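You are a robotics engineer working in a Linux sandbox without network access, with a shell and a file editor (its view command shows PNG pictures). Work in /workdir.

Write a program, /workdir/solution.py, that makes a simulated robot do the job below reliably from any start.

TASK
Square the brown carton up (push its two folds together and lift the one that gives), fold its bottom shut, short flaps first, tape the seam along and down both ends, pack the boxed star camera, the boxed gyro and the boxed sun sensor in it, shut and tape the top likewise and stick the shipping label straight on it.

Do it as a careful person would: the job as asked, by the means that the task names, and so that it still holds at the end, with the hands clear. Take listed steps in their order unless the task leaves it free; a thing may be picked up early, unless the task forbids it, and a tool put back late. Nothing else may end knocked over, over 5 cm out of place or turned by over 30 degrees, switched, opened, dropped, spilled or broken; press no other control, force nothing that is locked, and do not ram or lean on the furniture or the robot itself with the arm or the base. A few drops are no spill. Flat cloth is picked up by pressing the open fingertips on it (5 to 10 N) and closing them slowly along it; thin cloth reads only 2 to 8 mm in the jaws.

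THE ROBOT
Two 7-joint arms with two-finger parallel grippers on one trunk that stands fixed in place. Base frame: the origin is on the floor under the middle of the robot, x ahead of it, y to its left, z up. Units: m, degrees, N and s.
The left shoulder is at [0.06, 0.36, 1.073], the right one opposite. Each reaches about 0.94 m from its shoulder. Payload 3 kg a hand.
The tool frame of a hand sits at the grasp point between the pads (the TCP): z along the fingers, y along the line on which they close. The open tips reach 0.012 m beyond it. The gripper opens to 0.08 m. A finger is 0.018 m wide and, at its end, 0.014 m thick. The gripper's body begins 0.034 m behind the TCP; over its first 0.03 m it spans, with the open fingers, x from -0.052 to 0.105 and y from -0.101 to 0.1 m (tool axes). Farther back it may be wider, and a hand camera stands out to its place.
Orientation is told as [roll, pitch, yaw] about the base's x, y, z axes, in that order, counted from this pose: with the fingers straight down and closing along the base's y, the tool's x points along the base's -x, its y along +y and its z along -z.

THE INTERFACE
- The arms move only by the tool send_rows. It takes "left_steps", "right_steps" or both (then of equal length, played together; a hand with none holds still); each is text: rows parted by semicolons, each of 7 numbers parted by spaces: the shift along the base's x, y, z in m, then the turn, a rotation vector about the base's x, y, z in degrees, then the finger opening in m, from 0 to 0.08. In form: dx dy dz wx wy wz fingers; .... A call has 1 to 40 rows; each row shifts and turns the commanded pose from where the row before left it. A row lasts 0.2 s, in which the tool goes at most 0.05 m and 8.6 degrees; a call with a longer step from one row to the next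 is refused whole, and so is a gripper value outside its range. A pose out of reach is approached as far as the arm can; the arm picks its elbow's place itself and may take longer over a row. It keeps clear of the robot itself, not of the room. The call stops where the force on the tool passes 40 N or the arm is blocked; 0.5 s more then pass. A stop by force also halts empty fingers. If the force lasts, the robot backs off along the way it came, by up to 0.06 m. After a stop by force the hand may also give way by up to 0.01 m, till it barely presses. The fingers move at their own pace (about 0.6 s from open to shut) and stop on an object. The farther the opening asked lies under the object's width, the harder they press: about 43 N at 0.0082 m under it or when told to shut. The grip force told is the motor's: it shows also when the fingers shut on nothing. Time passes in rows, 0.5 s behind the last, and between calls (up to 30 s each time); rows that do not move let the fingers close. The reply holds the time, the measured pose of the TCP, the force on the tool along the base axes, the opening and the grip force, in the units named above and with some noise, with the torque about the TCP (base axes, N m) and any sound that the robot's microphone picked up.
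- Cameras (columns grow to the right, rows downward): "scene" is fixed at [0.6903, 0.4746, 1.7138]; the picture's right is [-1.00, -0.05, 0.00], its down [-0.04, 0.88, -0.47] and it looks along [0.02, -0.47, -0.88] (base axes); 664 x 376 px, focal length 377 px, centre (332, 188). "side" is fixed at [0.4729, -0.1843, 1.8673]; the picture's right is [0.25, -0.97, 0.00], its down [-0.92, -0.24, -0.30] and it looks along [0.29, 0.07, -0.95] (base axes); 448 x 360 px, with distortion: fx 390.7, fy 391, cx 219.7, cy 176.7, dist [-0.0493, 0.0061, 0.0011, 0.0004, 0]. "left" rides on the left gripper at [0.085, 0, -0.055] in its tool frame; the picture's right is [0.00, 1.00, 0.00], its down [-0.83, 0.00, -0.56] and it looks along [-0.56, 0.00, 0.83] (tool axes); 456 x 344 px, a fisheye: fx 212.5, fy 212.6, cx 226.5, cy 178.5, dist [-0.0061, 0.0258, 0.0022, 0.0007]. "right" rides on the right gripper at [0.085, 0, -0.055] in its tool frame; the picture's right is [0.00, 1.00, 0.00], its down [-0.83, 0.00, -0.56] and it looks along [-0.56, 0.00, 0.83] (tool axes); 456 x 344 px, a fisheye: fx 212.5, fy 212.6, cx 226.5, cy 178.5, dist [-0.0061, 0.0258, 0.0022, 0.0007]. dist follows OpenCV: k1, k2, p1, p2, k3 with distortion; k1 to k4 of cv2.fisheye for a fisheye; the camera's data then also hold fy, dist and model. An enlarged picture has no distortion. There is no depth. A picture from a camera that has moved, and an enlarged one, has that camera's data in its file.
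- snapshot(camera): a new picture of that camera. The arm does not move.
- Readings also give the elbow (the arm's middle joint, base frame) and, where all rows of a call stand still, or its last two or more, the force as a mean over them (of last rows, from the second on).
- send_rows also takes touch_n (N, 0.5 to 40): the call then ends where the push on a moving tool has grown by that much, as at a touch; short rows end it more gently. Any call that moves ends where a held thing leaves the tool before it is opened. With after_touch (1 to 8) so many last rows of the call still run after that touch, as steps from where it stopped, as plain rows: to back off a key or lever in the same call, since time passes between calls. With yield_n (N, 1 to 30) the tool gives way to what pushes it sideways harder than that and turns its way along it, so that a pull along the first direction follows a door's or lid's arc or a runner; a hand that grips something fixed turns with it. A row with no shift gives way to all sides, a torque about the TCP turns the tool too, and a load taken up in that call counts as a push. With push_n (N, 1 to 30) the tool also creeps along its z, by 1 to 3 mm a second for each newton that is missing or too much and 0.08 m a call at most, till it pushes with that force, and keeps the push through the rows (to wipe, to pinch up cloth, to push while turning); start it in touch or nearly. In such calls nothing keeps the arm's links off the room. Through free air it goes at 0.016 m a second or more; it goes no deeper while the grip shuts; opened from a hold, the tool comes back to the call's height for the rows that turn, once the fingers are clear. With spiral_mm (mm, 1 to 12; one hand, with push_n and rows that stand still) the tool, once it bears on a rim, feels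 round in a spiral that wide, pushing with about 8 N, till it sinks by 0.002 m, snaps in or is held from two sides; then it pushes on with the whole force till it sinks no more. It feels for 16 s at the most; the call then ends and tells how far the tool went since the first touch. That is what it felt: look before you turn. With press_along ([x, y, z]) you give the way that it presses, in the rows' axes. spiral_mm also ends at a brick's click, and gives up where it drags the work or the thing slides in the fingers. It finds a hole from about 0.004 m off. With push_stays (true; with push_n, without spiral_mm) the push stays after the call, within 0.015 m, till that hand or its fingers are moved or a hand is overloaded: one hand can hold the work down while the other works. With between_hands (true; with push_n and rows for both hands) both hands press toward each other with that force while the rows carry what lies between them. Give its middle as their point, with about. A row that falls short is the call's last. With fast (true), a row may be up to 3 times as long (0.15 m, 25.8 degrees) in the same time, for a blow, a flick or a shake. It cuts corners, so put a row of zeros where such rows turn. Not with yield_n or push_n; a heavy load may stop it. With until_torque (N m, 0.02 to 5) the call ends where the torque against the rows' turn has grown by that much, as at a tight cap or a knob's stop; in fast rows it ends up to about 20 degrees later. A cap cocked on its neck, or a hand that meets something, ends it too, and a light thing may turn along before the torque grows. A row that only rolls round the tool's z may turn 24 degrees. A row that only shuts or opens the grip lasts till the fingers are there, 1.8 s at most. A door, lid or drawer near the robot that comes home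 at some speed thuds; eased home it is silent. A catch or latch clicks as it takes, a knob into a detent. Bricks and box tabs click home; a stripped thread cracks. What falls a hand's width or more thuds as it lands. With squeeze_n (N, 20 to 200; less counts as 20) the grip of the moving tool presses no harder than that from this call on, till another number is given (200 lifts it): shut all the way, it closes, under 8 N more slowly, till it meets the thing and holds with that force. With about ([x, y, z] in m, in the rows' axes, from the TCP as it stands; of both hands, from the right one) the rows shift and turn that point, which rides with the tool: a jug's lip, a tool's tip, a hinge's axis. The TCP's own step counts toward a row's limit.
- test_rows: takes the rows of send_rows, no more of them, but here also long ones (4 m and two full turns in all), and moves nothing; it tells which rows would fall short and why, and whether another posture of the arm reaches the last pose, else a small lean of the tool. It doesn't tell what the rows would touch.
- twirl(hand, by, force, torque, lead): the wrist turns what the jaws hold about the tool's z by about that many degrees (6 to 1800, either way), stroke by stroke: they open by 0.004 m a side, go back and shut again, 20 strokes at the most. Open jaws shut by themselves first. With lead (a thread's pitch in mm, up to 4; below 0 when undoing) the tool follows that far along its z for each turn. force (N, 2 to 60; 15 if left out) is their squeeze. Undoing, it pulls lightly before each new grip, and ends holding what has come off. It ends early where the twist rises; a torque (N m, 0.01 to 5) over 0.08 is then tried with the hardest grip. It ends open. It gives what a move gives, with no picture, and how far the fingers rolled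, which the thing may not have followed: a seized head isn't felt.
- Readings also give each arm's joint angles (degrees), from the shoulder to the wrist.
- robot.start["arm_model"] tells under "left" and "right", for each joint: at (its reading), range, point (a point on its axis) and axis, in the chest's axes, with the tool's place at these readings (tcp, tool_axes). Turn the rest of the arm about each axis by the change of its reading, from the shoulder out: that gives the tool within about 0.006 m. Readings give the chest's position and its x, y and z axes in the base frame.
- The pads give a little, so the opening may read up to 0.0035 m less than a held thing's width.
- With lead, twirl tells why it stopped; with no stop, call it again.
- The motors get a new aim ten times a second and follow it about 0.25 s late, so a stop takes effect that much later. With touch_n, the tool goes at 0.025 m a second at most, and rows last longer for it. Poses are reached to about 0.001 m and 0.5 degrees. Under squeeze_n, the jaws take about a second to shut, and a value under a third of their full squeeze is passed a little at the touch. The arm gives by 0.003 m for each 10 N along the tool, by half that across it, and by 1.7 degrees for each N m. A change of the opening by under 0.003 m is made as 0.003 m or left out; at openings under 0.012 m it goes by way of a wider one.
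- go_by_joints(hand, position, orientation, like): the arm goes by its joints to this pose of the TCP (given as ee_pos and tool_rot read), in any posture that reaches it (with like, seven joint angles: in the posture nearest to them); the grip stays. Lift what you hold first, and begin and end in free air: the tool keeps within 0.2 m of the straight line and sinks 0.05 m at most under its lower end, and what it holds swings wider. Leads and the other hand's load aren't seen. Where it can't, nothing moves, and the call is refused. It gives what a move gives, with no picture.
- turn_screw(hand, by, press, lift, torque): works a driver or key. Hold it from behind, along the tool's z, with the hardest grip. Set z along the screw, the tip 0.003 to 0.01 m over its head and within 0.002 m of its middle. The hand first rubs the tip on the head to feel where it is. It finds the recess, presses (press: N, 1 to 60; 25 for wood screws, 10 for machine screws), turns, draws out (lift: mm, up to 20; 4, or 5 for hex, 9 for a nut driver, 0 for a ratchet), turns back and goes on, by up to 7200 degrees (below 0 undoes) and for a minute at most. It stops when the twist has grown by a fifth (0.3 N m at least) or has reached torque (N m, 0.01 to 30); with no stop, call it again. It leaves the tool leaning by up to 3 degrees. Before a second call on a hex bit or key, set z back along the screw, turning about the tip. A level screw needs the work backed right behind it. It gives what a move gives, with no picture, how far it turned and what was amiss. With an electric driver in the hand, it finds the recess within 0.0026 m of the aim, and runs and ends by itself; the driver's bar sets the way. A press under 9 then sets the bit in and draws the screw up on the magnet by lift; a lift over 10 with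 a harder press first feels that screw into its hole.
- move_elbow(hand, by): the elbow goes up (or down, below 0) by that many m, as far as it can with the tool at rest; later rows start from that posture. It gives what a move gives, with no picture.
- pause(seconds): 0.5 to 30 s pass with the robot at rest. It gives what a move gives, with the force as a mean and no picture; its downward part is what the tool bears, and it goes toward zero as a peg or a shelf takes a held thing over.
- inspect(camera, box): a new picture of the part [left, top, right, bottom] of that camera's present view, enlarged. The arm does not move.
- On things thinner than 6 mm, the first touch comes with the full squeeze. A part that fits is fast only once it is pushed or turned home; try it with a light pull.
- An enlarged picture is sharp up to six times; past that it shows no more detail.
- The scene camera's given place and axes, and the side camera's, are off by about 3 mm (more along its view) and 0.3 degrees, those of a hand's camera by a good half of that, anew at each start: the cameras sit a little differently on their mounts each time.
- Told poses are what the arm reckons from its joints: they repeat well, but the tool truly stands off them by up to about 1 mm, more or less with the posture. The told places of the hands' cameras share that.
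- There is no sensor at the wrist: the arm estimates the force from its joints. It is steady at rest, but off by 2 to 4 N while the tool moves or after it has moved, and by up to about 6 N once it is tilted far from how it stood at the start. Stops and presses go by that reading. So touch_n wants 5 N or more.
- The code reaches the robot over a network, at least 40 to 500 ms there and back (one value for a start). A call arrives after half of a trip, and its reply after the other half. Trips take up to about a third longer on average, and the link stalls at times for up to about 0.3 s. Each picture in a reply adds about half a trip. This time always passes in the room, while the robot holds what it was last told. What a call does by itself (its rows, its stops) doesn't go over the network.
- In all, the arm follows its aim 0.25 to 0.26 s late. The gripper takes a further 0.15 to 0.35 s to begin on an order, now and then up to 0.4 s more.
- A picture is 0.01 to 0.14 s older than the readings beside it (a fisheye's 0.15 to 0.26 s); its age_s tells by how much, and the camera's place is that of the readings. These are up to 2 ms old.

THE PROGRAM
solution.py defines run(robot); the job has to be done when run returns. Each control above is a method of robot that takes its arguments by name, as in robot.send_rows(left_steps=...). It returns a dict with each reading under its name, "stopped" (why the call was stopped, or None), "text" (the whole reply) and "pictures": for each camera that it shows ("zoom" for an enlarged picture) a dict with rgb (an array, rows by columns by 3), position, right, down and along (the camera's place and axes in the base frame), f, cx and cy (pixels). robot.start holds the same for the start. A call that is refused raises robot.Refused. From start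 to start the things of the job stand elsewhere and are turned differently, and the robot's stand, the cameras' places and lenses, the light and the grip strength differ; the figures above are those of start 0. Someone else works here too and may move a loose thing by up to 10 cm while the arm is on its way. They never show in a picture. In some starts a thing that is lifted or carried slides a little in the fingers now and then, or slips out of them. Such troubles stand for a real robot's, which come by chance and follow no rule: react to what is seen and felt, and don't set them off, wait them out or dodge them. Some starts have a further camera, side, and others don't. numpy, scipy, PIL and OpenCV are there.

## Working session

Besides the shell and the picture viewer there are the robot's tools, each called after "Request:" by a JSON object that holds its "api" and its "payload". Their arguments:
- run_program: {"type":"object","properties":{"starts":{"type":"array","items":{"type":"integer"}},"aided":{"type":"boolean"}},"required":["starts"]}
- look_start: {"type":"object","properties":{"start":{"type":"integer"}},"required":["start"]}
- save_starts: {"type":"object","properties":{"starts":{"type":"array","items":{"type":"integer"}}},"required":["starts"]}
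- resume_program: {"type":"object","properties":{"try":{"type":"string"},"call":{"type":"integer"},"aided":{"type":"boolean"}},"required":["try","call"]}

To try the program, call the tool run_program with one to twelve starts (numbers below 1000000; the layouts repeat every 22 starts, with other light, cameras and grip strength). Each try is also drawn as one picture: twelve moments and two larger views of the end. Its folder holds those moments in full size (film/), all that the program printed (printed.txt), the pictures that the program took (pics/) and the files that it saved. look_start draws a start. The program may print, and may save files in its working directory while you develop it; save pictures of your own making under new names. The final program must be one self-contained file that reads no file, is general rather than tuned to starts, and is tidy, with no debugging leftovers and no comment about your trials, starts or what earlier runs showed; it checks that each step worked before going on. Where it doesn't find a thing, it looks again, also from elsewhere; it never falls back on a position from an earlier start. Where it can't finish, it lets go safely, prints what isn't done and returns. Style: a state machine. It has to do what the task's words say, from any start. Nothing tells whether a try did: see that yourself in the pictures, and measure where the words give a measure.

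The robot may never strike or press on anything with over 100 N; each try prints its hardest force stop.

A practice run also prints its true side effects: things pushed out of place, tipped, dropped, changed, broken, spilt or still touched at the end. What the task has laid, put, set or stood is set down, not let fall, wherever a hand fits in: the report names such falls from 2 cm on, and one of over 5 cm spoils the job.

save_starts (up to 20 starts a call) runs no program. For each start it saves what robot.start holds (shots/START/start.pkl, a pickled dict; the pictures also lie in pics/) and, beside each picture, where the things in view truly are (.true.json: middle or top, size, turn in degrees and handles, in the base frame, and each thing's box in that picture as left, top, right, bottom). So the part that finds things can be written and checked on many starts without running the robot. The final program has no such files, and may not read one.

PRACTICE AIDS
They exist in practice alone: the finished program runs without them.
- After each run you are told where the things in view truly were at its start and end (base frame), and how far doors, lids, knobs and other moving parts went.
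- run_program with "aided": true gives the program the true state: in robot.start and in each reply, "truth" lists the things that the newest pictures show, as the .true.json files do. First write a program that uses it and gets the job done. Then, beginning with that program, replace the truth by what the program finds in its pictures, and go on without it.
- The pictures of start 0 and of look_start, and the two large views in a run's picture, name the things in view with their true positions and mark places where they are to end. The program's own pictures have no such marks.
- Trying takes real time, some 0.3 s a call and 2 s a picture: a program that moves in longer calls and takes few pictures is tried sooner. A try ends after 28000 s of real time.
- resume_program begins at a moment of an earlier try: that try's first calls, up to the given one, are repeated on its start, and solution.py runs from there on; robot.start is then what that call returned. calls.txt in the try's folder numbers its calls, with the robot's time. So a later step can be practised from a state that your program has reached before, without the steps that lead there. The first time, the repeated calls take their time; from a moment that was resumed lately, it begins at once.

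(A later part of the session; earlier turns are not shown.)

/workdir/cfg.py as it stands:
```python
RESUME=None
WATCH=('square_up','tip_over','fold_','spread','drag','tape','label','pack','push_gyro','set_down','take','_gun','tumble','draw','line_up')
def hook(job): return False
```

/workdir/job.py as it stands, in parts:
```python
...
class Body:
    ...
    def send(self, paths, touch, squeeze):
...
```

```bash
cd /workdir && cat src/5_paths.py
```

```text
# ---------------------------------------------------------------- how the hands work the carton

WORK_X = 0.66
PACKING_PLACE = vec(0.625, 0, 0)
TAPE_X, TAPE_TURN = 0.643, 72
SHUT = 0.0075
FLOOR = TABLE + 0.005
LABEL_PLACE = vec(-0.03, 0.01, 0)
GUN_GRIP = vec(-0.037, -0.0165, 0.029)
HANDLE_END, GUN_NOSE, GUN_CORNER = vec(-0.132, -0.0165, 0.029), vec(0.15, -0.0165, 0), vec(0.148, -0.056, 0)
GUN_ROLLER = vec(-0.1795, -0.0335, 0)
GUN_POSTURE, TAPE_POSTURE = vec(-22, 45, 32, 82, -27, 63, 15), vec(-50, 55, 63, 95, 61, 47, 66)
PINCH_SWING, PINCH_TO_CREASE = 32, 0.024
PINCH_POSTURE = vec(-20, 50, 30, 100, -125, 50, 20)

Packing = namedtuple("Packing", "long_grip lean overhang across floor")
PACKING = {"gyro": Packing(False, 28, 0.025, 0.012, 0.0), "sun sensor": Packing(True, 28, 0.0, -0.037, 0.0),
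           "star camera": Packing(False, 12, 0.008, 0.02, BOXES["gyro"].size[2])}


def touching(point, normal, R, grip, finger=0):
    """Pose in which the fingertips, or only the one on the given side, touch a face at this point."""
    tip = point + normal * (0.009 * abs(normal @ R[:, 0]) + 0.007 * abs(finger * normal @ R[:, 1]))
    return Pose(tip - R @ vec(0, finger * (grip / 2 + 0.007), 0.012), R, grip)


def back_at(point, R, grip, depth=0.012):
    """Pose with the fingers' side that faces away from the camera at the point."""
    return Pose(point - R @ vec(-0.009, 0, depth), R, grip)


Squaring = namedtuple("Squaring", "opening roll left_tilt right_tilt squeeze lift slid")
SLIDING = [Squaring(2, 0, -22, 22, -0.008, 0, 0), Squaring(2, 0, -22, 22, 0.002, 0, 0),
           Squaring(2, 0, -22, 22, 0.002, 0, 1), Squaring(2, 0, -22, 22, -0.004, 0, 1),
           Squaring(2, 0, 10, 10, -0.004, 0, 1), Squaring(2, 0, 10, 10, 0.01, 0, 1)]
OPENING = [Squaring(*stage, 1) for stage in (
    (2, 0, 10, 10, 0.01, 0), (10, 0, 10, 10, 0.01, 0), (30, 0, 10, 15, 0.005, 0), (55, 2, 14, 20, 0.002, 0),
    (90, 15, 28, 20, 0, 0.005), (115, 32, 33, 13, 0, 0.01), (134, 48, 36, 3, 0, 0.01))]
EASING = OPENING[-1:] + [Squaring(*stage, 1) for stage in (
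    (115, 30, 35, 13, 0, 0.003), (100, 14, 36, 20, 0, 0), (90, 8, 33, 20, 0, 0), (85, 8, 30, 20, -0.02, 0))]


def squaring_step(x, work_y, stage):
    """The hands on the two folds of the carton that lay at x: it slides, opens, and rolls over its right edge."""
    origin, M = placed(x[:3] + (vec(WORK_X, work_y, 0) - x[:3]) * stage.slid)
    left = M[:, 1]
    edge = origin + left * (0.1 * sin(stage.roll) ** 2 - HALF_LENGTH) + UP * (CARD + stage.lift)
    low = edge + 2 * HALF_LENGTH * (left * cos(stage.roll) + UP * sin(stage.roll))
    rise = stage.opening - stage.roll
    high = edge + 2 * HALF_WIDTH * (UP * sin(rise) - left * cos(rise)) + UP * CARD
    push = unit(high - low) * stage.squeeze
    return {"left": back_at(low + push, leaning(left, -stage.left_tilt), 0.04),
            "right": back_at(high - push, leaning(-left, stage.right_tilt), 0.04, 0.004)}


def squaring_steps(x, work_y, stages, parts=4):
    return [squaring_step(x, work_y, Squaring(*between))
            for a, b in zip(stages, stages[1:]) for between in np.linspace(a, b, parts + 1)[1:]]


Tipping = namedtuple("Tipping", "half start end turn roll height")


def tipping(form, x, work_y):
    """How both hands, pressing on two walls, turn the carton that is in this form a quarter away from the robot."""
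    if form == "lying":
        ring = tube_ring(x)
        return Tipping(HALF_LENGTH + CARD, ring.mean(0), vec(WORK_X, work_y, TABLE + 0.1255), x[2], 35, TABLE + 0.16)
    if form == "bottom":
        return Tipping(HALF_WIDTH + CARD, placed(x, TABLE + 0.126)[0], vec(WORK_X + 0.01, work_y, TABLE + 0.1135),
                       x[2] - 90, 30, TABLE + 0.185)
    origin, M = placed(x, TABLE + 0.1135)
    return Tipping(HALF_WIDTH + CARD, origin - M[:, 0] * 0.025, vec(WORK_X + 0.01, work_y, TABLE + 0.079), x[2], 35,
                   TABLE + 0.175)


def tipping_step(tip, share, gap, height=None, lift=0.0):
    middle = tip.start + (tip.end - tip.start) * share
    middle[2] = (height or middle[2]) + lift
    M = rot_z(tip.turn * (1 - share)) @ rot_y(90 * share - tip.roll)
    return {hand: back_at(middle + M[:, 1] * side * (tip.half + gap), M @ leaning(LEFT * side, -45), 0.03)
            for hand, side in SIDE.items()}


def clasping(height, x, gap):
    """Both hands' fingertips on the long walls of the carton that stands at x."""
    middle, M = placed(x, height)
    return {hand: back_at(middle + M[:, 0] * side * (HALF_WIDTH + CARD + gap), leaning(M[:, 0] * side, -22), 0.06)
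            for hand, side in SIDE.items()}


def short_flap_step(rim, M, angle, radius, tilt, gap=0.0):
    """Each hand's inner finger on the outside of a short flap that leans in by the angle."""
    step = {}
    for hand, side in SIDE.items():
        out = M[:, 1] * side
        normal = out * cos(angle) + UP * sin(angle)
        point = rim + out * HALF_LENGTH + (UP * cos(angle) - out * sin(angle)) * radius + normal * (CARD + gap)
        step[hand] = touching(point, normal, axes_from(-UP * cos(tilt) - out * sin(tilt), M[:, 1]), OPEN, -side)
    return step


def long_flap_step(rim, M, angle, radius, tilt, gap=0.0, inside=False):
    """Each hand's fingertips on the outside or the inside of a long flap that leans in by the angle."""
    step = {}
    for hand, side in SIDE.items():
        out = M[:, 0] * side
        normal = (out * cos(angle) + UP * sin(angle)) * (-1 if inside else 1)
        point = rim + UP * 0.004 + out * HALF_WIDTH + (UP * cos(angle) - out * sin(angle)) * radius
        point += normal * (gap if inside else gap + CARD)
        step[hand] = touching(point, normal, leaning(out, -tilt), 0.06 if inside else OPEN)
    return step


def shutting(top, M, angle, press=0.0):
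    """One fingertip on each long flap near the seam's end, following their arcs so as not to shove the carton."""
    radius, seam = 0.05, M[:, 1]
    up = radius * cos(angle) + CARD * (sin(angle) - 1) - press
    opening = 2 * (HALF_WIDTH - radius * sin(angle) + CARD * cos(angle))
    return touching(top + seam * 0.075 + UP * up, UP, leaning(seam, -30), min(opening, OPEN))


def flap_pinch(rim, turn, short, angle, grip):
    """The fingers astride the middle of the short flap on the seam's positive end, or of the negative long flap."""
    out = rot_z(turn) @ (LEFT if short else -AHEAD)
    hinge = rim + (out * HALF_LENGTH if short else out * HALF_WIDTH + UP * 0.004)
    along, normal = UP * cos(angle) - out * sin(angle), out * cos(angle) + UP * sin(angle)
    return Pose(hinge + normal * CARD / 2 + along * 0.065, axes_from(-along, -normal if short else normal), grip)


def gun_grip(x, grip):
    origin, M = placed(x)
    return Pose(origin + M @ GUN_GRIP, leaning(-M[:, 0]), grip)


def tipping_up(x):
    """The poses that tip the gun up while the table bears its nose: lifted level, it may swing in the jaws."""
    (origin, M), grip = gun_frame(x), gun_grip(x, 0.0)
    corner = origin + M @ GUN_CORNER
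    turns = [M @ rot_y(22 * share) @ rot_x(38 * share) @ M.T for share in (0.25, 0.5, 0.75, 1)]
    return [Pose(corner + turn @ (grip.p - corner), turn @ grip.R, 0.0) for turn in turns]


def taping_pose(top, M, along, up, angle):
    """The gun's roller at this place on the seam's plane, with the gun's nose swung forward by the angle."""
    nose, side = M[:, 1] * sin(angle) - UP * cos(angle), -M[:, 1] * cos(angle) - UP * sin(angle)
    R = np.column_stack([-nose, side, np.cross(-nose, side)])
    return Pose(top + M[:, 1] * along + UP * up - R @ GUN_ROLLER, R, 0.0)


def box_grip(name, x, toward, lean, overhang, grip):
    """The fingers on a box's sides near its top, with its middle behind them by the overhang."""
    return Pose(placed(x, x[4] + box_size(name, x)[2] - 0.006)[0] + toward * overhang, leaning(toward, lean), grip)


class BoxGrip(namedtuple("BoxGrip", "hand turn lean overhang roll")):
    """A way to hold a box: the hand's turn against the box's length, its lean, and its place along the box.

    A hand that is rolled toward one finger reaches farther.
    """

    def width(self, name, x):
        return box_size(name, x)[0 if self.turn % 180 else 1]

    def pose(self, name, x):
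        toward, opening = rot_z(x[2] + self.turn)[:, 0], min(self.width(name, x) + 0.022, OPEN)
        level = rolled(box_grip(name, x, toward, self.lean, self.overhang, opening), self.roll)
        middle, M, _ = box_blocks(name, x)[0]
        tilt = M @ rot_z(-x[2])
        return Pose(middle + tilt @ (level.p - middle), tilt @ level.R, opening)

    def way(self, name, x):
        """The poses on the way down to the box. Where it barely fits, one finger goes first and nudges it."""
        pose = self.pose(name, x)
        if pose.grip - self.width(name, x) > 0.008:
            return [shifted(pose, box_blocks(name, x)[0].R[:, 2] * 0.045), pose]
        across = pose.R[:, 1]
        first = shifted(rolled(pose, 11), UP * 0.018 - across * 0.003)
        return [shifted(first, UP * 0.03 - across * 0.005), shifted(first, across * -0.005),
                shifted(first, across * 0.005), shifted(pose, UP * 0.01 + across * 0.005),
                shifted(pose, across * 0.0025)]

    def unease(self, name, x):
        return abs(self.lean) / 30 + abs(self.overhang) * 40 + abs(self.roll) / 7 + 3 * (self.width(name, x) > 0.072)


def rolled(pose, angle):
    """The pose tipped so that the finger on the positive side is the higher one."""
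    turn = Rotation.from_rotvec(np.cross(pose.R[:, 1], UP) * angle, degrees=True).as_matrix()
    return pose._replace(R=turn @ pose.R)


def packing_grips(name):
    way = PACKING[name]
    return [BoxGrip(hand, turn + 90 * way.long_grip, way.lean, way.overhang, 0) for hand in HANDS for turn in (0, 180)]


def moving_grips(name, x):
    length, width, _ = box_size(name, x)
    spans = {0: length, 180: length, **({90: width, 270: width} if length < OPEN else {})}
    return [BoxGrip(hand, turn, lean, side * (span / 2 - 0.012), roll) for hand in HANDS for turn, span in spans.items()
            for lean in range(-50, 51, 10) for side in (-1, 0, 1)
            for roll in ((0,) if turn % 180 or lean else (0, -15, 15))]


def tumbling_grips(name, x):
    """Grips on a top edge of a box that is on its side or end, each with what it becomes once the box is tipped on.

    A box goes from its side to its end, and from its end to lying flat.
    """
    length, width, height = box_size(name, x)
    turns, span = ((0, 180), length) if x[3] == ON_SIDE else ((90, 270), width)
    return {BoxGrip(hand, turn, lean, side * (0.006 - span / 2), 0):
            BoxGrip(hand, 0, lean - 90 * side, side * (height / 2 - 0.006), 0)
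            for hand in HANDS for turn in turns for side, lean in ((1, 55), (-1, -35))}


def gun_top(x):
    """The middle of the roll's upper face, or the highest point of its rim."""
    origin, M = gun_frame(x)
    return origin + M @ (GUN_HUB + UP * 0.028) + UP * (0.054 if x[3] >= ON_ROLL else 0.028)


def toppled(x):
    """Where a gun that stands on edge will lie once it has fallen on its side plate."""
    origin, M = gun_frame(x)
    return vec(*(x[:2] - M[:2, 2] * 0.075), heading(M[:, 0] - M[:, 2] * M[2, 0]), FLAT)


def handle_end(x, side, lean):
    """The fingers on the end of the gun's handle, with the camera toward its nose if the side is positive."""
    origin, M = gun_frame(x)
    return Pose(origin + M @ HANDLE_END - UP * 0.004, leaning(M[:, 0] * side, lean), 0.05)


def laying_down(x, side):
    """The poses that set a gun that hangs from its handle's end on its nose, and lower it until it lies flat at x."""
    origin, M = gun_frame(x)
    down = [Pose(origin + M @ (GUN_NOSE + AHEAD * slope / 4000 + rot_y(slope) @ (HANDLE_END - GUN_NOSE)),
                 leaning(M[:, 0] * side, side * 0.6 * slope), 0.0) for slope in range(75, -1, -15)]
    above = shifted(down[0], UP * 0.05)
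    return [Pose(above.p, leaning(M[:, 0] * side), 0.0), above, *down]


def pinching(tip, ahead, pitch, grip):
    """The fingers one above the other with their tips at this place, in a plane that slopes down ahead by the pitch.

    They come from the side within that plane, which keeps the wrist bent.
    """
    R = axes_from(ahead * cos(pitch) - UP * sin(pitch), UP) @ rot_y(PINCH_SWING)
    return Pose(tip - R[:, 2] * 0.012, R, grip)


def peeling(feeder, back, up, grip, pitch=36):
    """The fingers at the label's end that stands out from the feeder."""
    middle, M = placed(feeder, FEEDER_TOP)
    return pinching(middle - M[:, 0] * (0.019 + back) + UP * up, M[:, 0], pitch, grip)


def laying(x, slope, pitch, up=0.0, grip=0.0, back=0.0):
    """The hand that holds the label's near end while the rest slopes down to where it will lie at x."""
    middle, M = placed(x, LABEL_HEIGHT + up)
    ahead = M[:, 0]
    crease = middle + (ahead * 1.5 + (UP * sin(slope) - ahead * cos(slope)) * 2) * LABEL_THIRD
    return pinching(crease + (UP * sin(pitch) - ahead * cos(pitch)) * (PINCH_TO_CREASE + back), ahead, pitch, grip)


def held_label_shape(pose, x):
    """The label's two free thirds. x: its slip in the fingers, and how far each third bends up from their plane."""
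    held = slipped(pose, x[:3])
    across, up, ahead = (held.R @ rot_y(-PINCH_SWING)).T
    edge = held.p + held.R[:, 2] * 0.012 + ahead * PINCH_TO_CREASE + np.outer((-1, 1), across * LABEL_HALF_WIDTH)
    parts = []
    for bend in x[3:]:
        before, edge = edge, edge + (ahead * cos(bend) + up * sin(bend)) * LABEL_THIRD
        parts.append(("paper", np.vstack([before, edge])))
    return parts


def pressing(x, along, up, lean=0):
    """Both fingertips over the label that lies at x."""
    middle, M = placed(x, LABEL_HEIGHT + up)
    return touching(middle + M[:, 0] * along, UP, leaning(M[:, 0], lean), 0.03)


def low_points(steps):
    points = hand_points([pose for step in steps for pose in step.values()])
    return points[points[:, 2] < TABLE + 0.11]


def tipping_room(form, x):
    tip = tipping(form, x, x[1])
    steps = [tipping_step(tip, share, gap) for share in (0, 1) for gap in (0, 0.02)]
    return np.vstack([low_points(steps), turning_room(x)])


def squaring_room(work_y):
    """Points that the hands and the carton pass close over the table while it is squared up at this place."""
    x = vec(WORK_X, work_y, 0, 2)
    return np.vstack([low_points(squaring_steps(x, work_y, SLIDING[2:] + OPENING + EASING, 1)), skin(tube_blocks(x)),
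                      tipping_room("lying", x + (0, 0, 0, 80))])


def upending_room(upend_y):
    return tipping_room("on end", vec(WORK_X, upend_y, 0))


def turning_room(x):
    return np.vstack([placed(x)[0] + CIRCLE * radius + UP * 0.03 for radius in (0.03, 0.06, 0.09, 0.12, 0.145)])


def sliding_room(x, work_y):
    carton = [tube_blocks(x + (vec(WORK_X, work_y, 0, x[3]) - x) * share)[0] for share in (0, 0.5)]
    return np.vstack([low_points(squaring_steps(x, work_y, SLIDING[:3], 3) + [squaring_step(x, work_y, SLIDING[0])]),
                      skin(carton)])
```

```bash
cd /workdir && sed -n 100,296p src/1_base.py
```

```text
def raised(pose, height):
    return shifted(pose, UP * max(0, height - pose.p[2]))


def slipped(pose, slip):
    """Where the hand would be, had it gone along with a thing that slipped by (x, z, turn) between its pads."""
    return Pose(pose.p + pose.R @ vec(slip[0], 0, slip[1]), pose.R @ rot_y(slip[2]), pose.grip)


def making_up_for(pose, slip):
    R = pose.R @ rot_y(-slip[2])
    return Pose(pose.p - R @ vec(slip[0], 0, slip[1]), R, pose.grip)


def strides(a, b, length, angle):
    """How many strides of at most this length and angle lead from pose a to pose b."""
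    turn = np.linalg.norm(rot_vector(b.R @ a.R.T))
    return max(1, int(np.ceil(max(np.linalg.norm(b.p - a.p) / length, turn / angle) - 1e-6)))


def divided(a, b, n):
    """The n poses in equal strides after a up to b."""
    turn = np.radians(rot_vector(b.R @ a.R.T))
    return [Pose(a.p + (b.p - a.p) * i / n, cv2.Rodrigues(turn * i / n)[0] @ a.R, b.grip) for i in range(1, n + 1)]


def densely(poses, length=0.03, angle=10):
    return poses[:1] + [p for a, b in zip(poses, poses[1:]) for p in divided(a, b, strides(a, b, length, angle))]


def block(origin, R, low, high):
    low, high = np.array(low, float), np.array(high, float)
    return Block(origin + R @ (low + high) / 2, R, np.abs(high - low) / 2)


def corners(b):
    return b.centre + (CORNERS * b.half) @ b.R.T


def clearance(points, blocks):
    """Least distance from the points to the blocks, below zero inside one."""
    least = 1.0
    for b in blocks:
        beyond = np.abs((points - b.centre) @ b.R) - b.half
        least = min(least, (np.linalg.norm(beyond.clip(0), axis=1) + beyond.max(1).clip(None, 0)).min())
    return least


def skin(blocks, spacing=0.018):
    """Points spread over the faces of the blocks."""
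    points = []
    for b in blocks:
        grid = np.array(list(itertools.product(*(np.linspace(-1, 1, int(2 * h / spacing) + 2) for h in b.half))))
        points.append(b.centre + (grid[np.abs(grid).max(1) == 1] * b.half) @ b.R.T)
    return np.vstack(points)


# ---------------------------------------------------------------- the robot's shape and kinematics

CAMERA_AT = vec(0.085, 0, -0.055)
CAMERA_AXES = nearest_rotation([[0, -0.827, -0.562], [1, 0, 0], [0, -0.562, 0.827]])


def hand_blocks(pose, camera=True):
    w = pose.grip / 2
    spans = [((-0.024, -0.102, -0.07), (0.024, 0.102, -0.034)), ((-0.032, -0.1, -0.11), (0.032, 0.1, -0.065)),
             ((-0.052, -0.017, -0.082), (-0.02, 0.017, -0.045)), ((-0.046, -0.046, -0.21), (0.046, 0.046, -0.11))]
    for side in (-1, 1):
        spans += [((-0.01, side * w, -0.012), (0.01, side * (w + 0.015), 0.012)),
                  ((-0.011, side * (w + 0.003), -0.034), (0.011, side * (w + 0.027), -0.01))]
    if camera:
        spans += [((0.075, -0.015, -0.082), (0.11, 0.015, -0.049)), ((0.03, -0.01, -0.105), (0.09, 0.01, -0.07))]
    return [block(pose.p, pose.R, *span) for span in spans]


HAND_SKINS = {}


def hand_points(poses):
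    """Points on the hand's surface in all these poses."""
    points = []
    for pose in poses:
        grip = round(pose.grip, 2)
        if grip not in HAND_SKINS:
            HAND_SKINS[grip] = skin(hand_blocks(Pose(np.zeros(3), np.eye(3), grip)))
        points.append(pose.p + HAND_SKINS[grip] @ pose.R.T)
    return np.vstack(points)


def looking(eye, target, grip=OPEN):
    """Pose that puts the hand's camera at eye, aimed at target, with the fingers on the far side."""
    along = unit(target - eye)
    right = unit(np.cross(UP, along))
    R = np.column_stack([right, np.cross(along, right), along]) @ CAMERA_AXES.T
    return Pose(eye - R @ CAMERA_AT, R, grip)


class Arm:
    """Kinematics of one arm, from the model that the robot tells."""

    EASY = vec(0, 15, 0, 110, 0, 65, -20)
    EASY_SPREAD = vec(60, 60, 60, 80, 80, 70, 200)

    def __init__(self, start, hand):
        model = start["arm_model"][hand]
        chest, axes = np.array(start["chest position"]), np.array(start["chest axes"]).T
        self.at, self.range = np.array(model["at"]), np.array(model["range"])
        self.points = chest + np.array(model["point"]) @ axes.T
        self.axes = np.array([unit(axes @ a) for a in model["axis"]])
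        self.skew = np.array([np.cross(np.eye(3), a) for a in self.axes])
        self.tcp = chest + axes @ model["tcp"]
        self.tool = nearest_rotation(axes @ np.array(model["tool_axes"]).T)

    def forward(self, q):
        """Tool position and axes, and each joint's point and axis."""
        t = np.radians(q - self.at)[:, None, None]
        turns = np.eye(3) + np.sin(t) * self.skew + (1 - np.cos(t)) * (self.skew @ self.skew)
        R, shift, points, axes = np.eye(3), np.zeros(3), np.empty((7, 3)), np.empty((7, 3))
        for i in range(7):
            points[i], axes[i] = R @ self.points[i] + shift, R @ self.axes[i]
            R = R @ turns[i]
            shift = points[i] - R @ self.points[i]
        return R @ self.tcp + shift, R @ self.tool, points, axes

    def inverse(self, pose, q, ease=30):
        """Joint angles for the pose, found from q and eased away from the limits; None if out of reach."""
        q = np.array(q, float)
        middle, half = self.range.mean(1), np.ptp(self.range, axis=1) / 2
        for step in range(ease + 25):
            p, R, points, axes = self.forward(q)
            error = np.r_[pose.p - p, 0.3 * cv2.Rodrigues(pose.R @ R.T)[0].ravel()]
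            if step >= ease and np.linalg.norm(error) < 5e-4:
                return q
            J = np.vstack([np.cross(axes, p - points).T, 0.3 * axes.T])
            used = (q - middle) / half
            weighted = np.clip(1 - used ** 12, 0.02, 1)[:, None] * J.T
            inverse = weighted @ np.linalg.inv(J @ weighted + 2e-4 * np.eye(6))
            dq = inverse @ error
            if step < ease:
                pull = -0.3 * used ** 7 - 4 * (q - self.EASY) / self.EASY_SPREAD ** 2
                dq += pull - inverse @ (J @ pull)
            dq *= min(1, 0.4 / (np.abs(dq).max() + 1e-9))
            q = np.clip(q + np.degrees(dq), self.range[:, 0], self.range[:, 1])
        return None

    def strain(self, q):
        """How awkward a posture is: far from the easy one, stretched, or near a limit."""
        room = np.minimum(q - self.range[:, 0], self.range[:, 1] - q)
        return (((q - self.EASY) / self.EASY_SPREAD) ** 2).sum() + ((25 - room).clip(0) ** 2).sum() / 100

    def posture(self, pose):
        """The least awkward joint angles for the pose, or None."""
        found = [self.inverse(pose, np.r_[self.EASY[:6], roll]) for roll in (-150, -45, 60)]
        return min((q for q in found if q is not None), key=self.strain, default=None)

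    def follow(self, q, poses):
        """The joint angles after going straight through the poses from q, or None if they cannot be followed."""
        for pose in densely([Pose(*self.forward(q)[:2], 0), *poses], 0.06, 15)[1:]:
            q = self.inverse(pose, q, ease=3)
            if q is None:
                return None
        return q

    def overreach(self, pose):
        """By how much the pose needs the wrist farther from the shoulder than a slightly bent arm holds it."""
        x, y, z = (pose.p - self.points[1]) @ pose.R
        return np.hypot(np.hypot(x, y) - 0.088, z - 0.207) - 0.705

    def drawn_in(self, pose, allowed=0.0):
        """The pose, shifted level toward the shoulder as far as it takes to bring it within reach."""
        inward = unit((self.points[1] - pose.p) * (1, 1, 0))
        for _ in range(30):
            if self.overreach(pose) <= max(allowed, 0):
                break
            pose = shifted(pose, inward * 0.008)
        return pose

    def lifted(self, pose, height):
        return self.drawn_in(raised(pose, height), self.overreach(pose))

    def link_clearance(self, q, blocks):
        """Least room between the blocks and the forearm, with the housing at the side of the wrist."""
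        points, axes = self.forward(q)[2:]
        housing = np.linspace(points[5], points[5] + axes[5] * 0.08, 3)
        return min(clearance(np.linspace(points[3], points[4], 12), blocks) - 0.075, clearance(housing, blocks) - 0.055)

    def link_blocks(self, q):
        """Rough blocks round the forearm and the wrist."""
        points = self.forward(q)[2]
        blocks = []
        for a, b in ((points[3], points[4]), (points[4], points[6])):
            R = axes_from(unit(b - a), vec(0.1, 1, 0.01))
            blocks.append(block(a, R, (-0.09, -0.09, -0.06), (0.09, 0.09, np.linalg.norm(b - a) + 0.06)))
        return blocks
```

```bash
cd /workdir && cat tail.py && grep -n "caught" -B28 runs/083_start674/log.txt | cut -c1-220 | head -130
```

```text
# ================================================================ development tail (not in the final program)
import sys, os, pickle, time, traceback
np.set_printoptions(precision=4, suppress=True, linewidth=220, legacy='1.25')
exec(open('/workdir/cfg.py').read())
SHOW = []
class Tap:
    def __init__(s, robot): s._r = robot; s.start = robot.start; s.Refused = robot.Refused; s.n = 0; s.t = robot.start.get('t', 0); s.truth = {}; s.note(robot.start)
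    def note(s, r):
        if r.get('truth'): s.truth = {t['name']: t for t in r['truth']}
    def __getattr__(s, name):
        fn = getattr(s._r, name)
        def call(**k):
            fr = sys._getframe(1)
            while fr.f_back and not isinstance(fr.f_locals.get('self'), Job): fr = fr.f_back
            try: r = fn(**k)
            except Exception as e:
                print(f'  REFUSED {name}: {str(e)[:300]}'); raise
            s.n += 1; s.t = r.get('t', s.t); s.note(r)
            line = f'  [{s.n} {s.t:.0f}s] {fr.f_code.co_name}:{fr.f_lineno} {name[:4]}'
            if 'left_ee_pos' in r:
                for h in HANDS:
                    if h + '_steps' in k or k.get('hand') == h:
                        line += f" | {h[0].upper()} {np.array(r[h+'_ee_pos'])} F{np.round(r[h+'_force']).astype(int)} g{r[h+'_grip_width']}/{r[h+'_gripper_force']:.0f} q{np.round(r[h+'_joint angles']).astype(int)}"
                ex = [l for l in r['text'].split('\n') if l and not l.startswith(('t:', 'left_', 'right_', 'chest', 'left joints allow', 'right joints allow', 'stops so far'))]
                if ex: line += '\n      TEXT ' + ' / '.join(ex)[:400]
                if any(w in fr.f_code.co_name for w in WATCH): line += '\n      ' + s.brief()
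                if fr.f_code.co_name == 'tape' and 'top' in fr.f_locals:
                    P = Pose(vec(*r['right_ee_pos']), Rotation.from_euler('xyz', r['right_tool_rot'], degrees=True).as_matrix() @ FINGERS_DOWN, 0)
                    line += ' roller ' + str(((P.p + P.R @ GUN_ROLLER - fr.f_locals['top']) @ fr.f_locals['M']).round(4))
            else: line += ' ' + str(k.get('camera'))
            print(' '.join(line.split(' ')).replace('   ', ' ').replace('  ', ' '), flush=True)
            return r
        return call
    def brief(s, keys=None):
        out = []
        for n, t in s.truth.items():
            if keys and not any(k in n for k in keys): continue
            if 'now' in t:
                if 'back wall' in n or 'right wall' in n: continue
                w = n.split()[2:]; out.append(f"{w[0][0]}{w[1][0]}={t['now']}" if n.startswith('brown') else f"{n}={t['now']}")
            elif keys or n == 'brown carton' or any(k in n for k in SHOW): out.append(f"{n.replace('boxed ', '')} {t.get('centre', t.get('top'))} y{t.get('yaw')} t{t.get('tilt')}")
        return 'truth: ' + ' '.join(out)
_find, _fit = find, fit
def fit(*a, **k):
    f = _fit(*a, **k); FITS.append(f); return f
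FITS = []
def find(name, *a, **k):
    del FITS[:]; x = _find(name, *a, **k)
    key = {'tape gun': ('gun',), 'label feeder': ('label',), 'leaflet': ('leaflet',)}.get(name, (name,) if name in BOXES else ('brown',))
    print(f'    find {name}: {x} fits', [(round(f.match, 2), round(f.seen, 2)) + (() if x is not None else (f.x.round(3).tolist(),)) for f in FITS], TAP.brief(key)); return x
_ffb, _ffg = find_fallen_box, find_fallen_gun
def told(name, x):
    best = sorted(FITS, key=lambda f: -f.match * f.seen)[:4]
    print(f'    find_fallen {name}: {x} fits', [(round(f.match, 2), round(f.seen, 2), f.x.round(3).tolist()) for f in best], TAP.brief(('gun',) if 'gun' in name else (name,))); return x
def find_fallen_box(name, *a):
    del FITS[:]; return told(name, _ffb(name, *a))
def find_fallen_gun(*a):
    del FITS[:]; return told('tape gun', _ffg(*a))
_slip = Job.gun_slip
def slip(self):
    x = None
    try: x = _slip(self)
    finally: print('    slip', self.grasp.name, x, TAP.brief((self.grasp.name,)))
    return x
Job.gun_slip = slip
_ls = Job.label_slip
def label_slip(self):
    del FITS[:]; x = _ls(self); print('    slip label', x, FITS, TAP.brief(('shipping',))); return x
Job.label_slip = label_slip
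_shares = taped_shares
def taped_shares(*a):
    s = _shares(*a); print('    shares', np.round(s, 2)); return s
def run(robot):
    global TAP
    so = sys.stdout; sys.stdout = open('log.txt', 'w'); w0 = time.time(); summary = []
    try:
        TAP = Tap(robot)
        if 'arm_model' not in robot.start or robot.start.get('t', 0) > 1:
            n, job = min((pickle.load(open('/workdir/runs/' + r, 'rb')) for r in RESUME), key=lambda nj: abs(nj[1].body.readings['t'] - robot.start['t'])); job.body.robot = TAP; TAP.n = n
            for k, v in Job(type('R', (), {'start': pickle.load(open('/workdir/shots/0/start.pkl', 'rb'))})).__dict__.items(): job.__dict__.setdefault(k, v)
            for k in BOXES:
                if k in job.places and len(job.places[k]) == 5: job.places[k] = np.r_[job.places[k], 0, 0]
        else: job = Job(TAP)
        while job.state != 'done':
            job.body.robot = None; pickle.dump((TAP.n, job), open(f'state_{TAP.n}.pkl', 'wb')); job.body.robot = TAP
            state = job.state; print(f'STATE {state} call {TAP.n} t={TAP.t:.0f} wall={time.time()-w0:.0f}', flush=True)
            SHOW[:] = sorted(job.fallen) or (["gun"] if state == "tape" else ['shipping'] if 'label' in state else job.to_do[:1] if state == 'pack' else ['gyro'] if 'gyro' in state else [])
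            if hook(job): break
            job.step()
        if job.form == 'labelled': print('LABEL', job.carton, TAP.brief(('shipping', 'inside')))
        so.write(f'last state {state} t={TAP.t:.0f}\n')
    except Exception:
        traceback.print_exc(file=sys.stdout); so.write(traceback.format_exc()[-500:])
    finally:
        sys.stdout.close(); sys.stdout = so
        so.write(''.join(l for l in open('log.txt') if not l.startswith((' ', 'STATE', 'Trace')))[:500])
202- [110 207s] tape:2006 send | L [0.5682 0.0045 0.9334] F[-2 0 12] g0.0509/0 q[ -4 21 36 125 -68 18 70] | R [ 0.8253 -0.0849 1.0564] F[ 3 -2 -3] g0.022/21 q[-22 52 48 81 78 45 64]
203- truth: roller [-0.0009 -0.1234 -0.0344]
204- [111 209s] tape:2006 send | L [0.5683 0.0045 0.9334] F[-2 0 12] g0.0509/0 q[ -4 21 36 125 -68 18 70] | R [ 0.821 -0.0838 1.0559] F[ 3 -3 -2] g0.0228/21 q[-22 52 48 82 78 45 63]
205- TEXT heard: rip
206- truth: roller [-0.0012 -0.1187 -0.0348]
207- [112 210s] tape:2004 send | L [0.5682 0.0045 0.9334] F[-1 0 11] g0.0509/0 q[ -4 21 36 125 -68 18 70] | R [ 0.8192 -0.0827 1.073 ] F[ 1 -1 -5] g0.0228/21 q[-23 50 48 83 79 45 64]
208- truth: roller [-0.0008 -0.1166 -0.0177]
209- [113 211s] tape:2006 send | L [0.5682 0.0042 0.9334] F[-2 1 12] g0.0509/0 q[ -4 21 36 125 -68 18 70] | R [ 0.8216 -0.0835 1.0733] F[ 2 -2 -2] g0.0228/21 q[-22 50 48 82 78 45 64]
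210- truth: roller [-0.0008 -0.1191 -0.0174]
211- [114 212s] tape:2006 send | L [0.5681 0.004 0.9334] F[-1 -1 12] g0.0509/0 q[ -4 21 36 125 -68 18 70] | R [ 0.817 -0.0822 1.0736] F[ 2 -2 -3] g0.0232/21 q[-23 50 48 83 79 45 64]
212- truth: roller [-0.001 -0.1147 -0.0172]
213- [115 214s] tape:2006 send | L [0.5682 0.0043 0.9334] F[-2 0 12] g0.0509/0 q[ -4 21 36 125 -68 18 70] | R [ 0.8135 -0.081 1.0729] F[ 2 -2 -3] g0.0236/21 q[-24 50 50 84 78 44 63]
214- truth: roller [-0.0009 -0.1107 -0.0178]
215- [116 217s] tape:2007 send | L [0.5683 0.0043 0.9334] F[-2 0 12] g0.0509/0 q[ -4 21 36 125 -68 18 70] | R [ 0.8234 -0.0837 1.1048] F[ 0 0 -4] g0.022/21 q[-23 49 50 81 76 44 69]
216- truth: roller [-0.0003 -0.1177 0.0154]
217- [117 219s] tape:2008 send | L [0.5683 0.0043 0.9334] F[-1 -1 11] g0.0509/0 q[ -4 21 36 125 -68 18 70] | R [ 0.807 -0.077 1.0954] F[ 0 -1 8] g0.0236/21 q[-25 48 51 86 79 44 66]
218- TEXT heard: rip, rip
219- truth: roller [ 0.0013 -0.097 0.0073]
220- [118 222s] tape:2009 send | L [0.5682 0.0042 0.9333] F[-1 -1 11] g0.0509/0 q[ -4 21 36 125 -68 18 70] | R [ 0.6924 -0.0388 1.1027] F[ 0 -1 9] g0.0243/21 q[-36 34 63 109 98 42 44]
221- TEXT heard: rip, rip
222- truth: roller [0.0001 0.0022 0.0067]
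223- [119 226s] tape:2010 send | L [0.6359 0.0479 0.9454] F[ 1 -1 -1] g0.0802/0 q[-41 71 79 103 -36 54 -69]
224- truth: roller [0.  0.0028 0.006 ]
225- [120 228s] tape:2013 send | L [0.6355 0.0479 0.9333] F[-2 0 16] g0.0802/0 q[-41 72 78 103 -36 53 -69] | R [ 0.6918 -0.038 1.102 ] F[-2 0 7] g0.0243/22 q[-36 34 63 109 97 42 44]
226- truth: roller [-0.0001 0.0027 0.0059]
227- [121 233s] tape:2014 send | L [0.6356 0.0476 0.9333] F[-2 -1 16] g0.0802/0 q[-41 72 78 103 -36 53 -69] | R [0.3991 0.0624 1.0147] F[ 0 0 -3] g0.0274/21 q[-62 3 104 150 148 62 -57]
228- TEXT heard: rip, snap, rip, snap, rip, snap
229- truth: roller [-0.0005 0.1035 0.0003]
230:tape: the tape gun has caught on the carton
--
287- truth: roller [ 0.0003 -0.1354 -0.0513]
288- [156 300s] tape:2002 send | L [0.5678 0.0056 0.9334] F[ 0 1 10] g0.0486/0 q[ 29 17 2 128 -49 9 58] | R [ 0.8232 -0.084 1.0403] F[ 2 -2 -3] g0.0224/21 q[-30 64 64 83 62 35 66]
289- truth: roller [-0.001 -0.1212 -0.0503]
290- [157 301s] tape:2002 send | L [0.5678 0.0057 0.9334] F[ 0 2 10] g0.0486/0 q[ 29 17 2 128 -49 9 58] | R [ 0.8197 -0.0827 1.0398] F[ 2 -2 -2] g0.0232/20 q[-31 64 64 84 62 35 65]
291- TEXT heard: rip
292- truth: roller [-0.0011 -0.1169 -0.0505]
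293- [158 302s] tape:2004 send | L [0.5677 0.0057 0.9334] F[ 0 2 10] g0.0486/0 q[ 29 17 2 128 -49 9 58] | R [ 0.8181 -0.0826 1.0564] F[ 2 -1 -5] g0.0232/21 q[-31 62 65 84 62 35 66]
294- truth: roller [-0.002 -0.1156 -0.0341]
295- [159 303s] tape:2006 send | L [0.5677 0.0056 0.9334] F[-1 2 10] g0.0486/0 q[ 29 17 2 128 -49 9 58] | R [ 0.8197 -0.0827 1.0565] F[ 4 -2 -3] g0.0232/21 q[-31 62 64 84 62 35 66]
296- TEXT heard: rip
297- truth: roller [-0.0011 -0.1172 -0.034 ]
298- [160 304s] tape:2004 send | L [0.5677 0.0056 0.9334] F[0 1 9] g0.0486/0 q[ 29 17 2 128 -49 9 58] | R [ 0.8187 -0.0824 1.0728] F[ 2 -2 -3] g0.0232/21 q[-31 60 65 84 63 35 68]
299- truth: roller [-0.0015 -0.1161 -0.0177]
300- [161 306s] tape:2006 send | L [0.5677 0.0056 0.9334] F[-1 1 10] g0.0486/0 q[ 29 17 2 128 -49 9 58] | R [ 0.8202 -0.0827 1.0733] F[ 3 -2 -2] g0.0232/21 q[-31 60 64 84 63 35 68]
301- truth: roller [-0.0009 -0.1173 -0.017 ]
302- [162 307s] tape:2006 send | L [0.5677 0.0055 0.9334] F[-1 1 10] g0.0486/0 q[ 29 17 2 128 -49 9 58] | R [ 0.8166 -0.0815 1.0729] F[ 2 -2 -3] g0.0236/21 q[-31 60 65 85 63 35 67]
303- truth: roller [-0.0012 -0.1138 -0.0176]
304- [163 309s] tape:2006 send | L [0.5677 0.0055 0.9334] F[-1 1 10] g0.0486/0 q[ 29 17 2 128 -49 9 58] | R [ 0.8126 -0.0799 1.0727] F[ 3 -3 -3] g0.0239/21 q[-32 59 65 86 64 34 66]
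305- truth: roller [-0.0009 -0.1095 -0.0178]
306- [164 311s] tape:2007 send | L [0.5677 0.0055 0.9334] F[-1 1 10] g0.0486/0 q[ 29 17 2 128 -49 9 58] | R [ 0.8236 -0.0847 1.1048] F[ 3 -1 -2] g0.022/21 q[-31 58 66 83 61 35 72]
307- TEXT heard: rip
308- truth: roller [-0.0016 -0.1212 0.0145]
309- [165 313s] tape:2008 send | L [0.5677 0.0055 0.9334] F[-1 1 10] g0.0486/0 q[ 29 17 2 128 -49 9 58] | R [ 0.8074 -0.0788 1.0927] F[ 3 -1 -2] g0.0243/21 q[-33 58 67 87 63 33 68]
310- TEXT heard: rip
311- truth: roller [-0.0019 -0.1049 0.002 ]
312- [166 317s] tape:2009 send | L [0.5661 0.0059 0.9335] F[-5 3 10] g0.0486/0 q[ 29 16 2 128 -48 9 58] | R [ 0.6952 -0.0404 1.1 ] F[ 7 -4 -4] g0.0372/21 q[-46 56 83 109 80 21 41]
313- TEXT heard: rip
314- truth: roller [-0.0028 -0.0124 0.0011]
315:tape: the tape gun has caught on the carton
--
394- truth: roller [-0.0025 -0.1185 -0.0508]
395- [210 408s] tape:2002 send | L [ 0.5669 -0.0023 0.9335] F[-1 -1 8] g0.049/0 q[ 32 17 0 127 -45 9 55] | R [ 0.8139 -0.0915 1.0399] F[ 1 -2 -3] g0.0232/21 q[-32 62 64 86 64 35 64]
396- truth: roller [-0.002 -0.1142 -0.0508]
397- [211 409s] tape:2002 send | L [ 0.5669 -0.0023 0.9334] F[-1 -1 8] g0.049/0 q[ 32 17 0 127 -45 9 55] | R [ 0.8102 -0.0898 1.0402] F[ 3 -2 -3] g0.0236/21 q[-33 62 64 87 64 35 63]
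398- truth: roller [-0.0014 -0.1104 -0.0506]
399- [212 410s] tape:2004 send | L [ 0.5669 -0.0023 0.9335] F[-1 0 8] g0.049/0 q[ 32 17 0 127 -45 9 55] | R [ 0.8086 -0.0895 1.0563] F[ 1 -2 -4] g0.0239/21 q[-33 60 65 87 65 35 64]
400- TEXT heard: rip
401- truth: roller [-0.0022 -0.1091 -0.0346]
402- [213 412s] tape:2004 send | L [ 0.5669 -0.0023 0.9334] F[-1 -1 8] g0.049/0 q[ 32 17 0 127 -45 9 55] | R [ 0.8085 -0.0896 1.0736] F[ 2 -2 -4] g0.0239/21 q[-33 58 65 88 65 35 66]
403- truth: roller [-0.0022 -0.1085 -0.0171]
404- [214 413s] tape:2006 send | L [ 0.5668 -0.0025 0.9334] F[-1 0 8] g0.049/0 q[ 32 17 0 127 -45 9 55] | R [ 0.8104 -0.0905 1.074 ] F[ 2 -2 -4] g0.0236/22 q[-33 58 65 87 65 35 66]
405- TEXT heard: rip
406- truth: roller [-0.0021 -0.1108 -0.0168]
407- [215 416s] tape:2007 send | L [ 0.5668 -0.0027 0.9334] F[-1 0 9] g0.049/0 q[ 32 17 0 127 -45 9 55] | R [ 0.8203 -0.0937 1.1056] F[ 1 -1 -2] g0.022/21 q[-32 56 64 84 64 36 71]
408- truth: roller [-0.0017 -0.1186 0.0159]
409- [216 418s] tape:2008 send | L [ 0.5668 -0.0027 0.9334] F[0 0 8] g0.049/0 q[ 32 17 0 127 -45 9 55] | R [ 0.8035 -0.0873 1.0957] F[-1 0 8] g0.0236/21 q[-34 56 66 88 67 35 69]
410- TEXT heard: rip, rip
411- truth: roller [-0.0007 -0.0959 0.008 ]
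412- [217 421s] tape:2009 send | L [ 0.5668 -0.0029 0.9334] F[-1 0 8] g0.049/0 q[ 32 17 0 127 -45 9 55] | R [ 0.6885 -0.0468 1.1035] F[ 0 -1 7] g0.0243/21 q[-47 54 82 111 83 23 44]
413- TEXT heard: rip, rip
414- truth: roller [-0.0008 0.0045 0.0078]
415- [218 425s] tape:2010 send | L [0.6349 0.0415 0.9461] F[ 2 -1 1] g0.0798/0 q[-26 42 54 104 9 48 -96]
416- truth: roller [-0.0009 0.0045 0.0074]
417- [219 427s] tape:2013 send | L [0.6345 0.0407 0.9332] F[ 0 0 16] g0.0798/0 q[-25 43 53 104 9 47 -96] | R [ 0.6887 -0.0465 1.1031] F[-2 -1 6] g0.0243/21 q[-47 53 82 111 83 23 44]
418- truth: roller [-0.0009 0.0041 0.0073]
419- [220 432s] tape:2014 send | L [0.6347 0.0406 0.9332] F[ 0 0 16] g0.0798/0 q[-25 43 53 104 9 47 -96] | R [0.3969 0.0576 1.0149] F[-1 0 -1] g0.0274/21 q[-50 24 92 149 146 50 -74]
420- TEXT heard: rip, rip, snap, rip, snap
421- truth: roller [-0.0017 0.1047 -0.0001]
422:tape: the tape gun has caught on the carton
```

```bash
cd /workdir && cat > t90.py <<'E'
import re,glob,sys
for d in sorted(glob.glob('runs/07[78]_start*')+glob.glob('runs/083_start*')):
    try: L=open(d+'/log.txt').read().split('\n')
    except: continue
    src=open(d+'/devjob_copy.txt').read().split('\n') if glob.glob(d+'/devjob_copy.txt') else None
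    out=[]
    for i,l in enumerate(L):
        m=re.match(r' \[(\d+) \d+s\] tape:(\d+) send.*R .* g([\d.]+)/(\d+)',l)
        if m and src:
            s=src[int(m[2])-1]
            if '(0.05, 0.002, -25)' in s:
                h=L[i+1] if 'heard' in L[i+1] else ''
                out.append(f"{m[3]}/{m[4]} {h.strip()[11:]}")
    print(d[5:],out)
E
python3 t90.py; sed -n 228,262p runs/083_start674/log.txt | cut -c1-200
```

```text
077_start221 ['0.0221/32  rip, rip, rip, rip', '0.0221/32  rip, rip, rip']
077_start222 ['0.0224/31  rip, rip, rip, rip', '0.0221/31  rip, rip, rip']
077_start226 ['0.0221/44  rip, rip, rip', '0.0221/43  rip, rip, rip']
077_start227 ['0.022/39  rip, rip, rip, rip', '0.022/39  rip, rip, rip, rip']
077_start230 ['0.0227/23  rip, rip, rip, rip', '0.0227/23  rip, rip, rip']
077_start231 ['0.0221/34  rip, rip, rip, rip', '0.0221/34  rip, rip, rip']
077_start235 ['0.0224/21  rip, rip, rip', '0.0224/21  rip, rip, rip']
077_start237 ['0.0223/40  rip, rip, rip', '0.0223/40  rip, rip, rip, rip']
077_start238 ['0.0222/34  rip, rip, rip, rip', '0.0222/34  rip, rip, rip, rip']
077_start239 ['0.0224/23  rip, rip, rip, rip', '0.0224/24  rip, rip, rip']
077_start240 ['0.0228/22  rip, rip, rip', '0.0221/22  rip, rip']
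077_start241 ['0.0221/42  rip, rip, rip, rip', '0.0222/42  rip, rip, rip']
078_start440 ['0.0224/29  rip, rip, rip', '0.0224/28  rip, rip, rip']
078_start443 ['0.0224/34  rip, rip, rip', '0.022/34  rip, rip, rip']
078_start444 ['0.0223/23  rip, rip, rip, rip', '0.0226/23  rip, rip, rip']
078_start445 ['0.0222/44  rip, rip, rip, rip', '0.022/44  rip, rip, rip']
078_start446 ['0.0224/23  rip, rip, rip', '0.0224/22  rip, rip, rip, rip']
078_start448 ['0.0226/36  rip, rip, rip, rip', '0.0223/37  rip, rip, rip']
078_start449 ['0.0226/23  rip, rip, rip', '0.0223/23  rip, rip, rip']
078_start451 ['0.0226/27  rip, rip, rip', '0.0226/27  rip, rip, rip']
078_start452 ['0.0224/32  rip, rip, rip', '0.0224/32  rip, rip, rip']
078_start453 ['0.0222/41  rip, rip, rip, rip']
078_start454 ['0.0221/44  rip, rip, rip', '0.0221/44  rip, rip, rip, rip']
078_start456 ['0.0223/35  rip, rip, rip, rip', '0.0223/35  rip, rip, rip, rip']
083_start662 ['0.0224/23  rip, rip, rip', '0.0223/23  rip, rip, rip']
083_start674 ['0.0274/21  rip, snap, rip, snap, rip, snap', '0.0274/21  rip, rip, snap, rip, snap', '0.0224/21  rip, rip, rip, rip', '0.022/21  rip, rip, rip']
083_start678 ['0.0223/33  rip, rip, rip', '0.0223/32  rip, rip, rip']
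083_start880 ['0.0222/42  rip, rip, rip', '0.0222/42  rip, rip, rip, rip']
083_start883 ['0.0225/21  rip, rip, rip, rip', '0.0225/21  rip, rip, rip']
083_start884 ['0.0224/20  rip, rip, rip, rip', '0.0224/20  rip, rip, rip']
083_start885 []
083_start886 ['0.0223/36  rip, rip, rip', '0.0223/36  rip, rip, rip']
083_start888 ['0.022/36  rip, rip, rip, rip', '0.022/36  rip, rip, rip']
083_start889 ['0.0226/34  rip, rip, rip, rip', '0.0222/34  rip, rip, rip', '0.0218/34  rip, rip, rip']
083_start891 ['0.0221/45  rip, rip, rip, rip', '0.0221/45  rip, rip, rip, rip']
083_start892 ['0.0223/23  rip, rip, rip, rip', '0.0223/23  rip, rip, rip']
 TEXT heard: rip, snap, rip, snap, rip, snap
 truth: roller [-0.0005 0.1035 0.0003]
tape: the tape gun has caught on the carton
STATE recover call 121 t=233 wall=378
 [122 234s] free_hands:2210 paus
 [123 236s] free_hands:2215 send | L [0.6356 0.0477 0.9333] F[-2 0 15] g0.0802/0 q[-41 72 78 103 -36 53 -69]
 [124 237s] free_hands:2215 send | L [0.6394 0.0602 0.9675] F[ 0 0 -1] g0.0802/0 q[-43 70 80 103 -34 56 -69] | R [0.3986 0.0617 1.0399] F[-2 0 -4] g0.0274/21 q[-67 13 110 149 146 54 -62]
 [125 239s] free_hands:2215 send | L [0.6395 0.0599 1.0693] F[0 0 0] g0.0802/0 q[-44 65 88 99 -29 65 -66] | R [0.3995 0.0622 1.0708] F[ 0 -1 -4] g0.0274/21 q[-70 20 114 148 146 46 -65]
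 [126 241s] travel:1483 send | L [0.6395 0.2499 1.0696] F[ 2 -1 0] g0.0802/0 q[-66 67 93 103 -28 76 -78]
 [127 244s] travel:1483 go_b | L [0.5653 0.2834 1.0696] F[-1 -1 -2] g0.0802/0 q[-17 10 26 104 1 91 -52]
 [128 246s] travel:1483 go_b | L [0.5497 0.4203 1.1 ] F[ 1 -3 0] g0.0802/0 q[ -4 -10 -2 126 0 64 -7]
 [129 247s] travel:1483 send | L [0.55 0.4202 1.0999] F[ 1 -2 0] g0.0802/0 q[ -4 -10 -2 126 0 64 -7]
 [130 252s] travel:1483 send | R [ 0.7621 -0.3867 0.8144] F[ 0 -1 -4] g0.022/21 q[-15 47 16 88 -16 47 15]
 [131 252s] gun_slip:1638 snap right
    slip tape gun [ 0.    -0.006 14.   ] truth: 
 [132 254s] set_down:1597 send | R [ 0.7623 -0.3867 0.8023] F[ 1 0 -4] g0.022/21 q[-15 44 13 100 -23 24 22]
 truth: 
 [133 257s] set_down:1598 send | R [ 0.7628 -0.3858 0.7712] F[ 1 -2 -2] g0.022/21 q[-13 48 10 99 -24 20 23]
 TEXT stopped in row 1 (right hand): the force on the tool changed by as much as was asked; the commanded pose now lies on the row's line, as far along as the tool got
 truth: 
 [134 258s] set_down:1601 send | R [ 0.7628 -0.3858 0.7712] F[ 0 -1 0] g0.0502/0 q[-13 48 11 99 -24 20 23]
 truth: 
 [135 260s] put_on_table:1610 send | R [ 0.7627 -0.3861 0.8606] F[ 1 0 -1] g0.0502/0 q[-16 38 15 102 -20 28 20]
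 [136 263s] look_from:1487 send | L [0.5601 0.1912 1.1402] F[ 1 -2 1] g0.0802/0 q[ 12 -9 4 120 9 63 -56] | R [ 0.5597 -0.2364 1.1394] F[ 0 -1 1] g0.0802/0 q[-32 -14 40 121 18 66 -68]
 [137 263s] look_from:1490 snap left
 [138 263s] look_from:1490 snap right
    find bottom: [ 0.6454 -0.0202 70.5     0.     90.     90.     82.     81.25  ] fits [(0.98, 0.91)] truth: 
 [139 267s] look_from:1487 send | L [0.6696 0.2702 1.0992] F[ 1 -2 -1] g0.0802/0 q[ 8 11 1 100 0 69 9] | R [ 0.6706 -0.22 1.0996] F[-1 -1 0] g0.0802/0 q[-25 16 43 98 -12 70 21]
 [140 267s] look_from:1490 snap left
 [141 267s] look_from:1490 snap right
    find tape gun: [ 0.8049 -0.3699 -6.8438  0.    ] fits [(0.9, 0.82), (0.45, 0.46)] truth: 
    find gyro: [ 0.5779  0.3182 -1.875   0.      0.74    0.      0.    ] fits [(0.93, 0.9)] truth: 
    find sun sensor: [ 0.5803 -0.4489  0.      0.      0.74    0.      0.    ] fits [(0.95, 0.86)] truth: 
    find star camera: [ 0.7667 -0.5389 70.3125  0.      0.74    0.      0.    ] fits [(0.95, 0.87)] truth: 
STATE set_right call 141 t=267 wall=440
```

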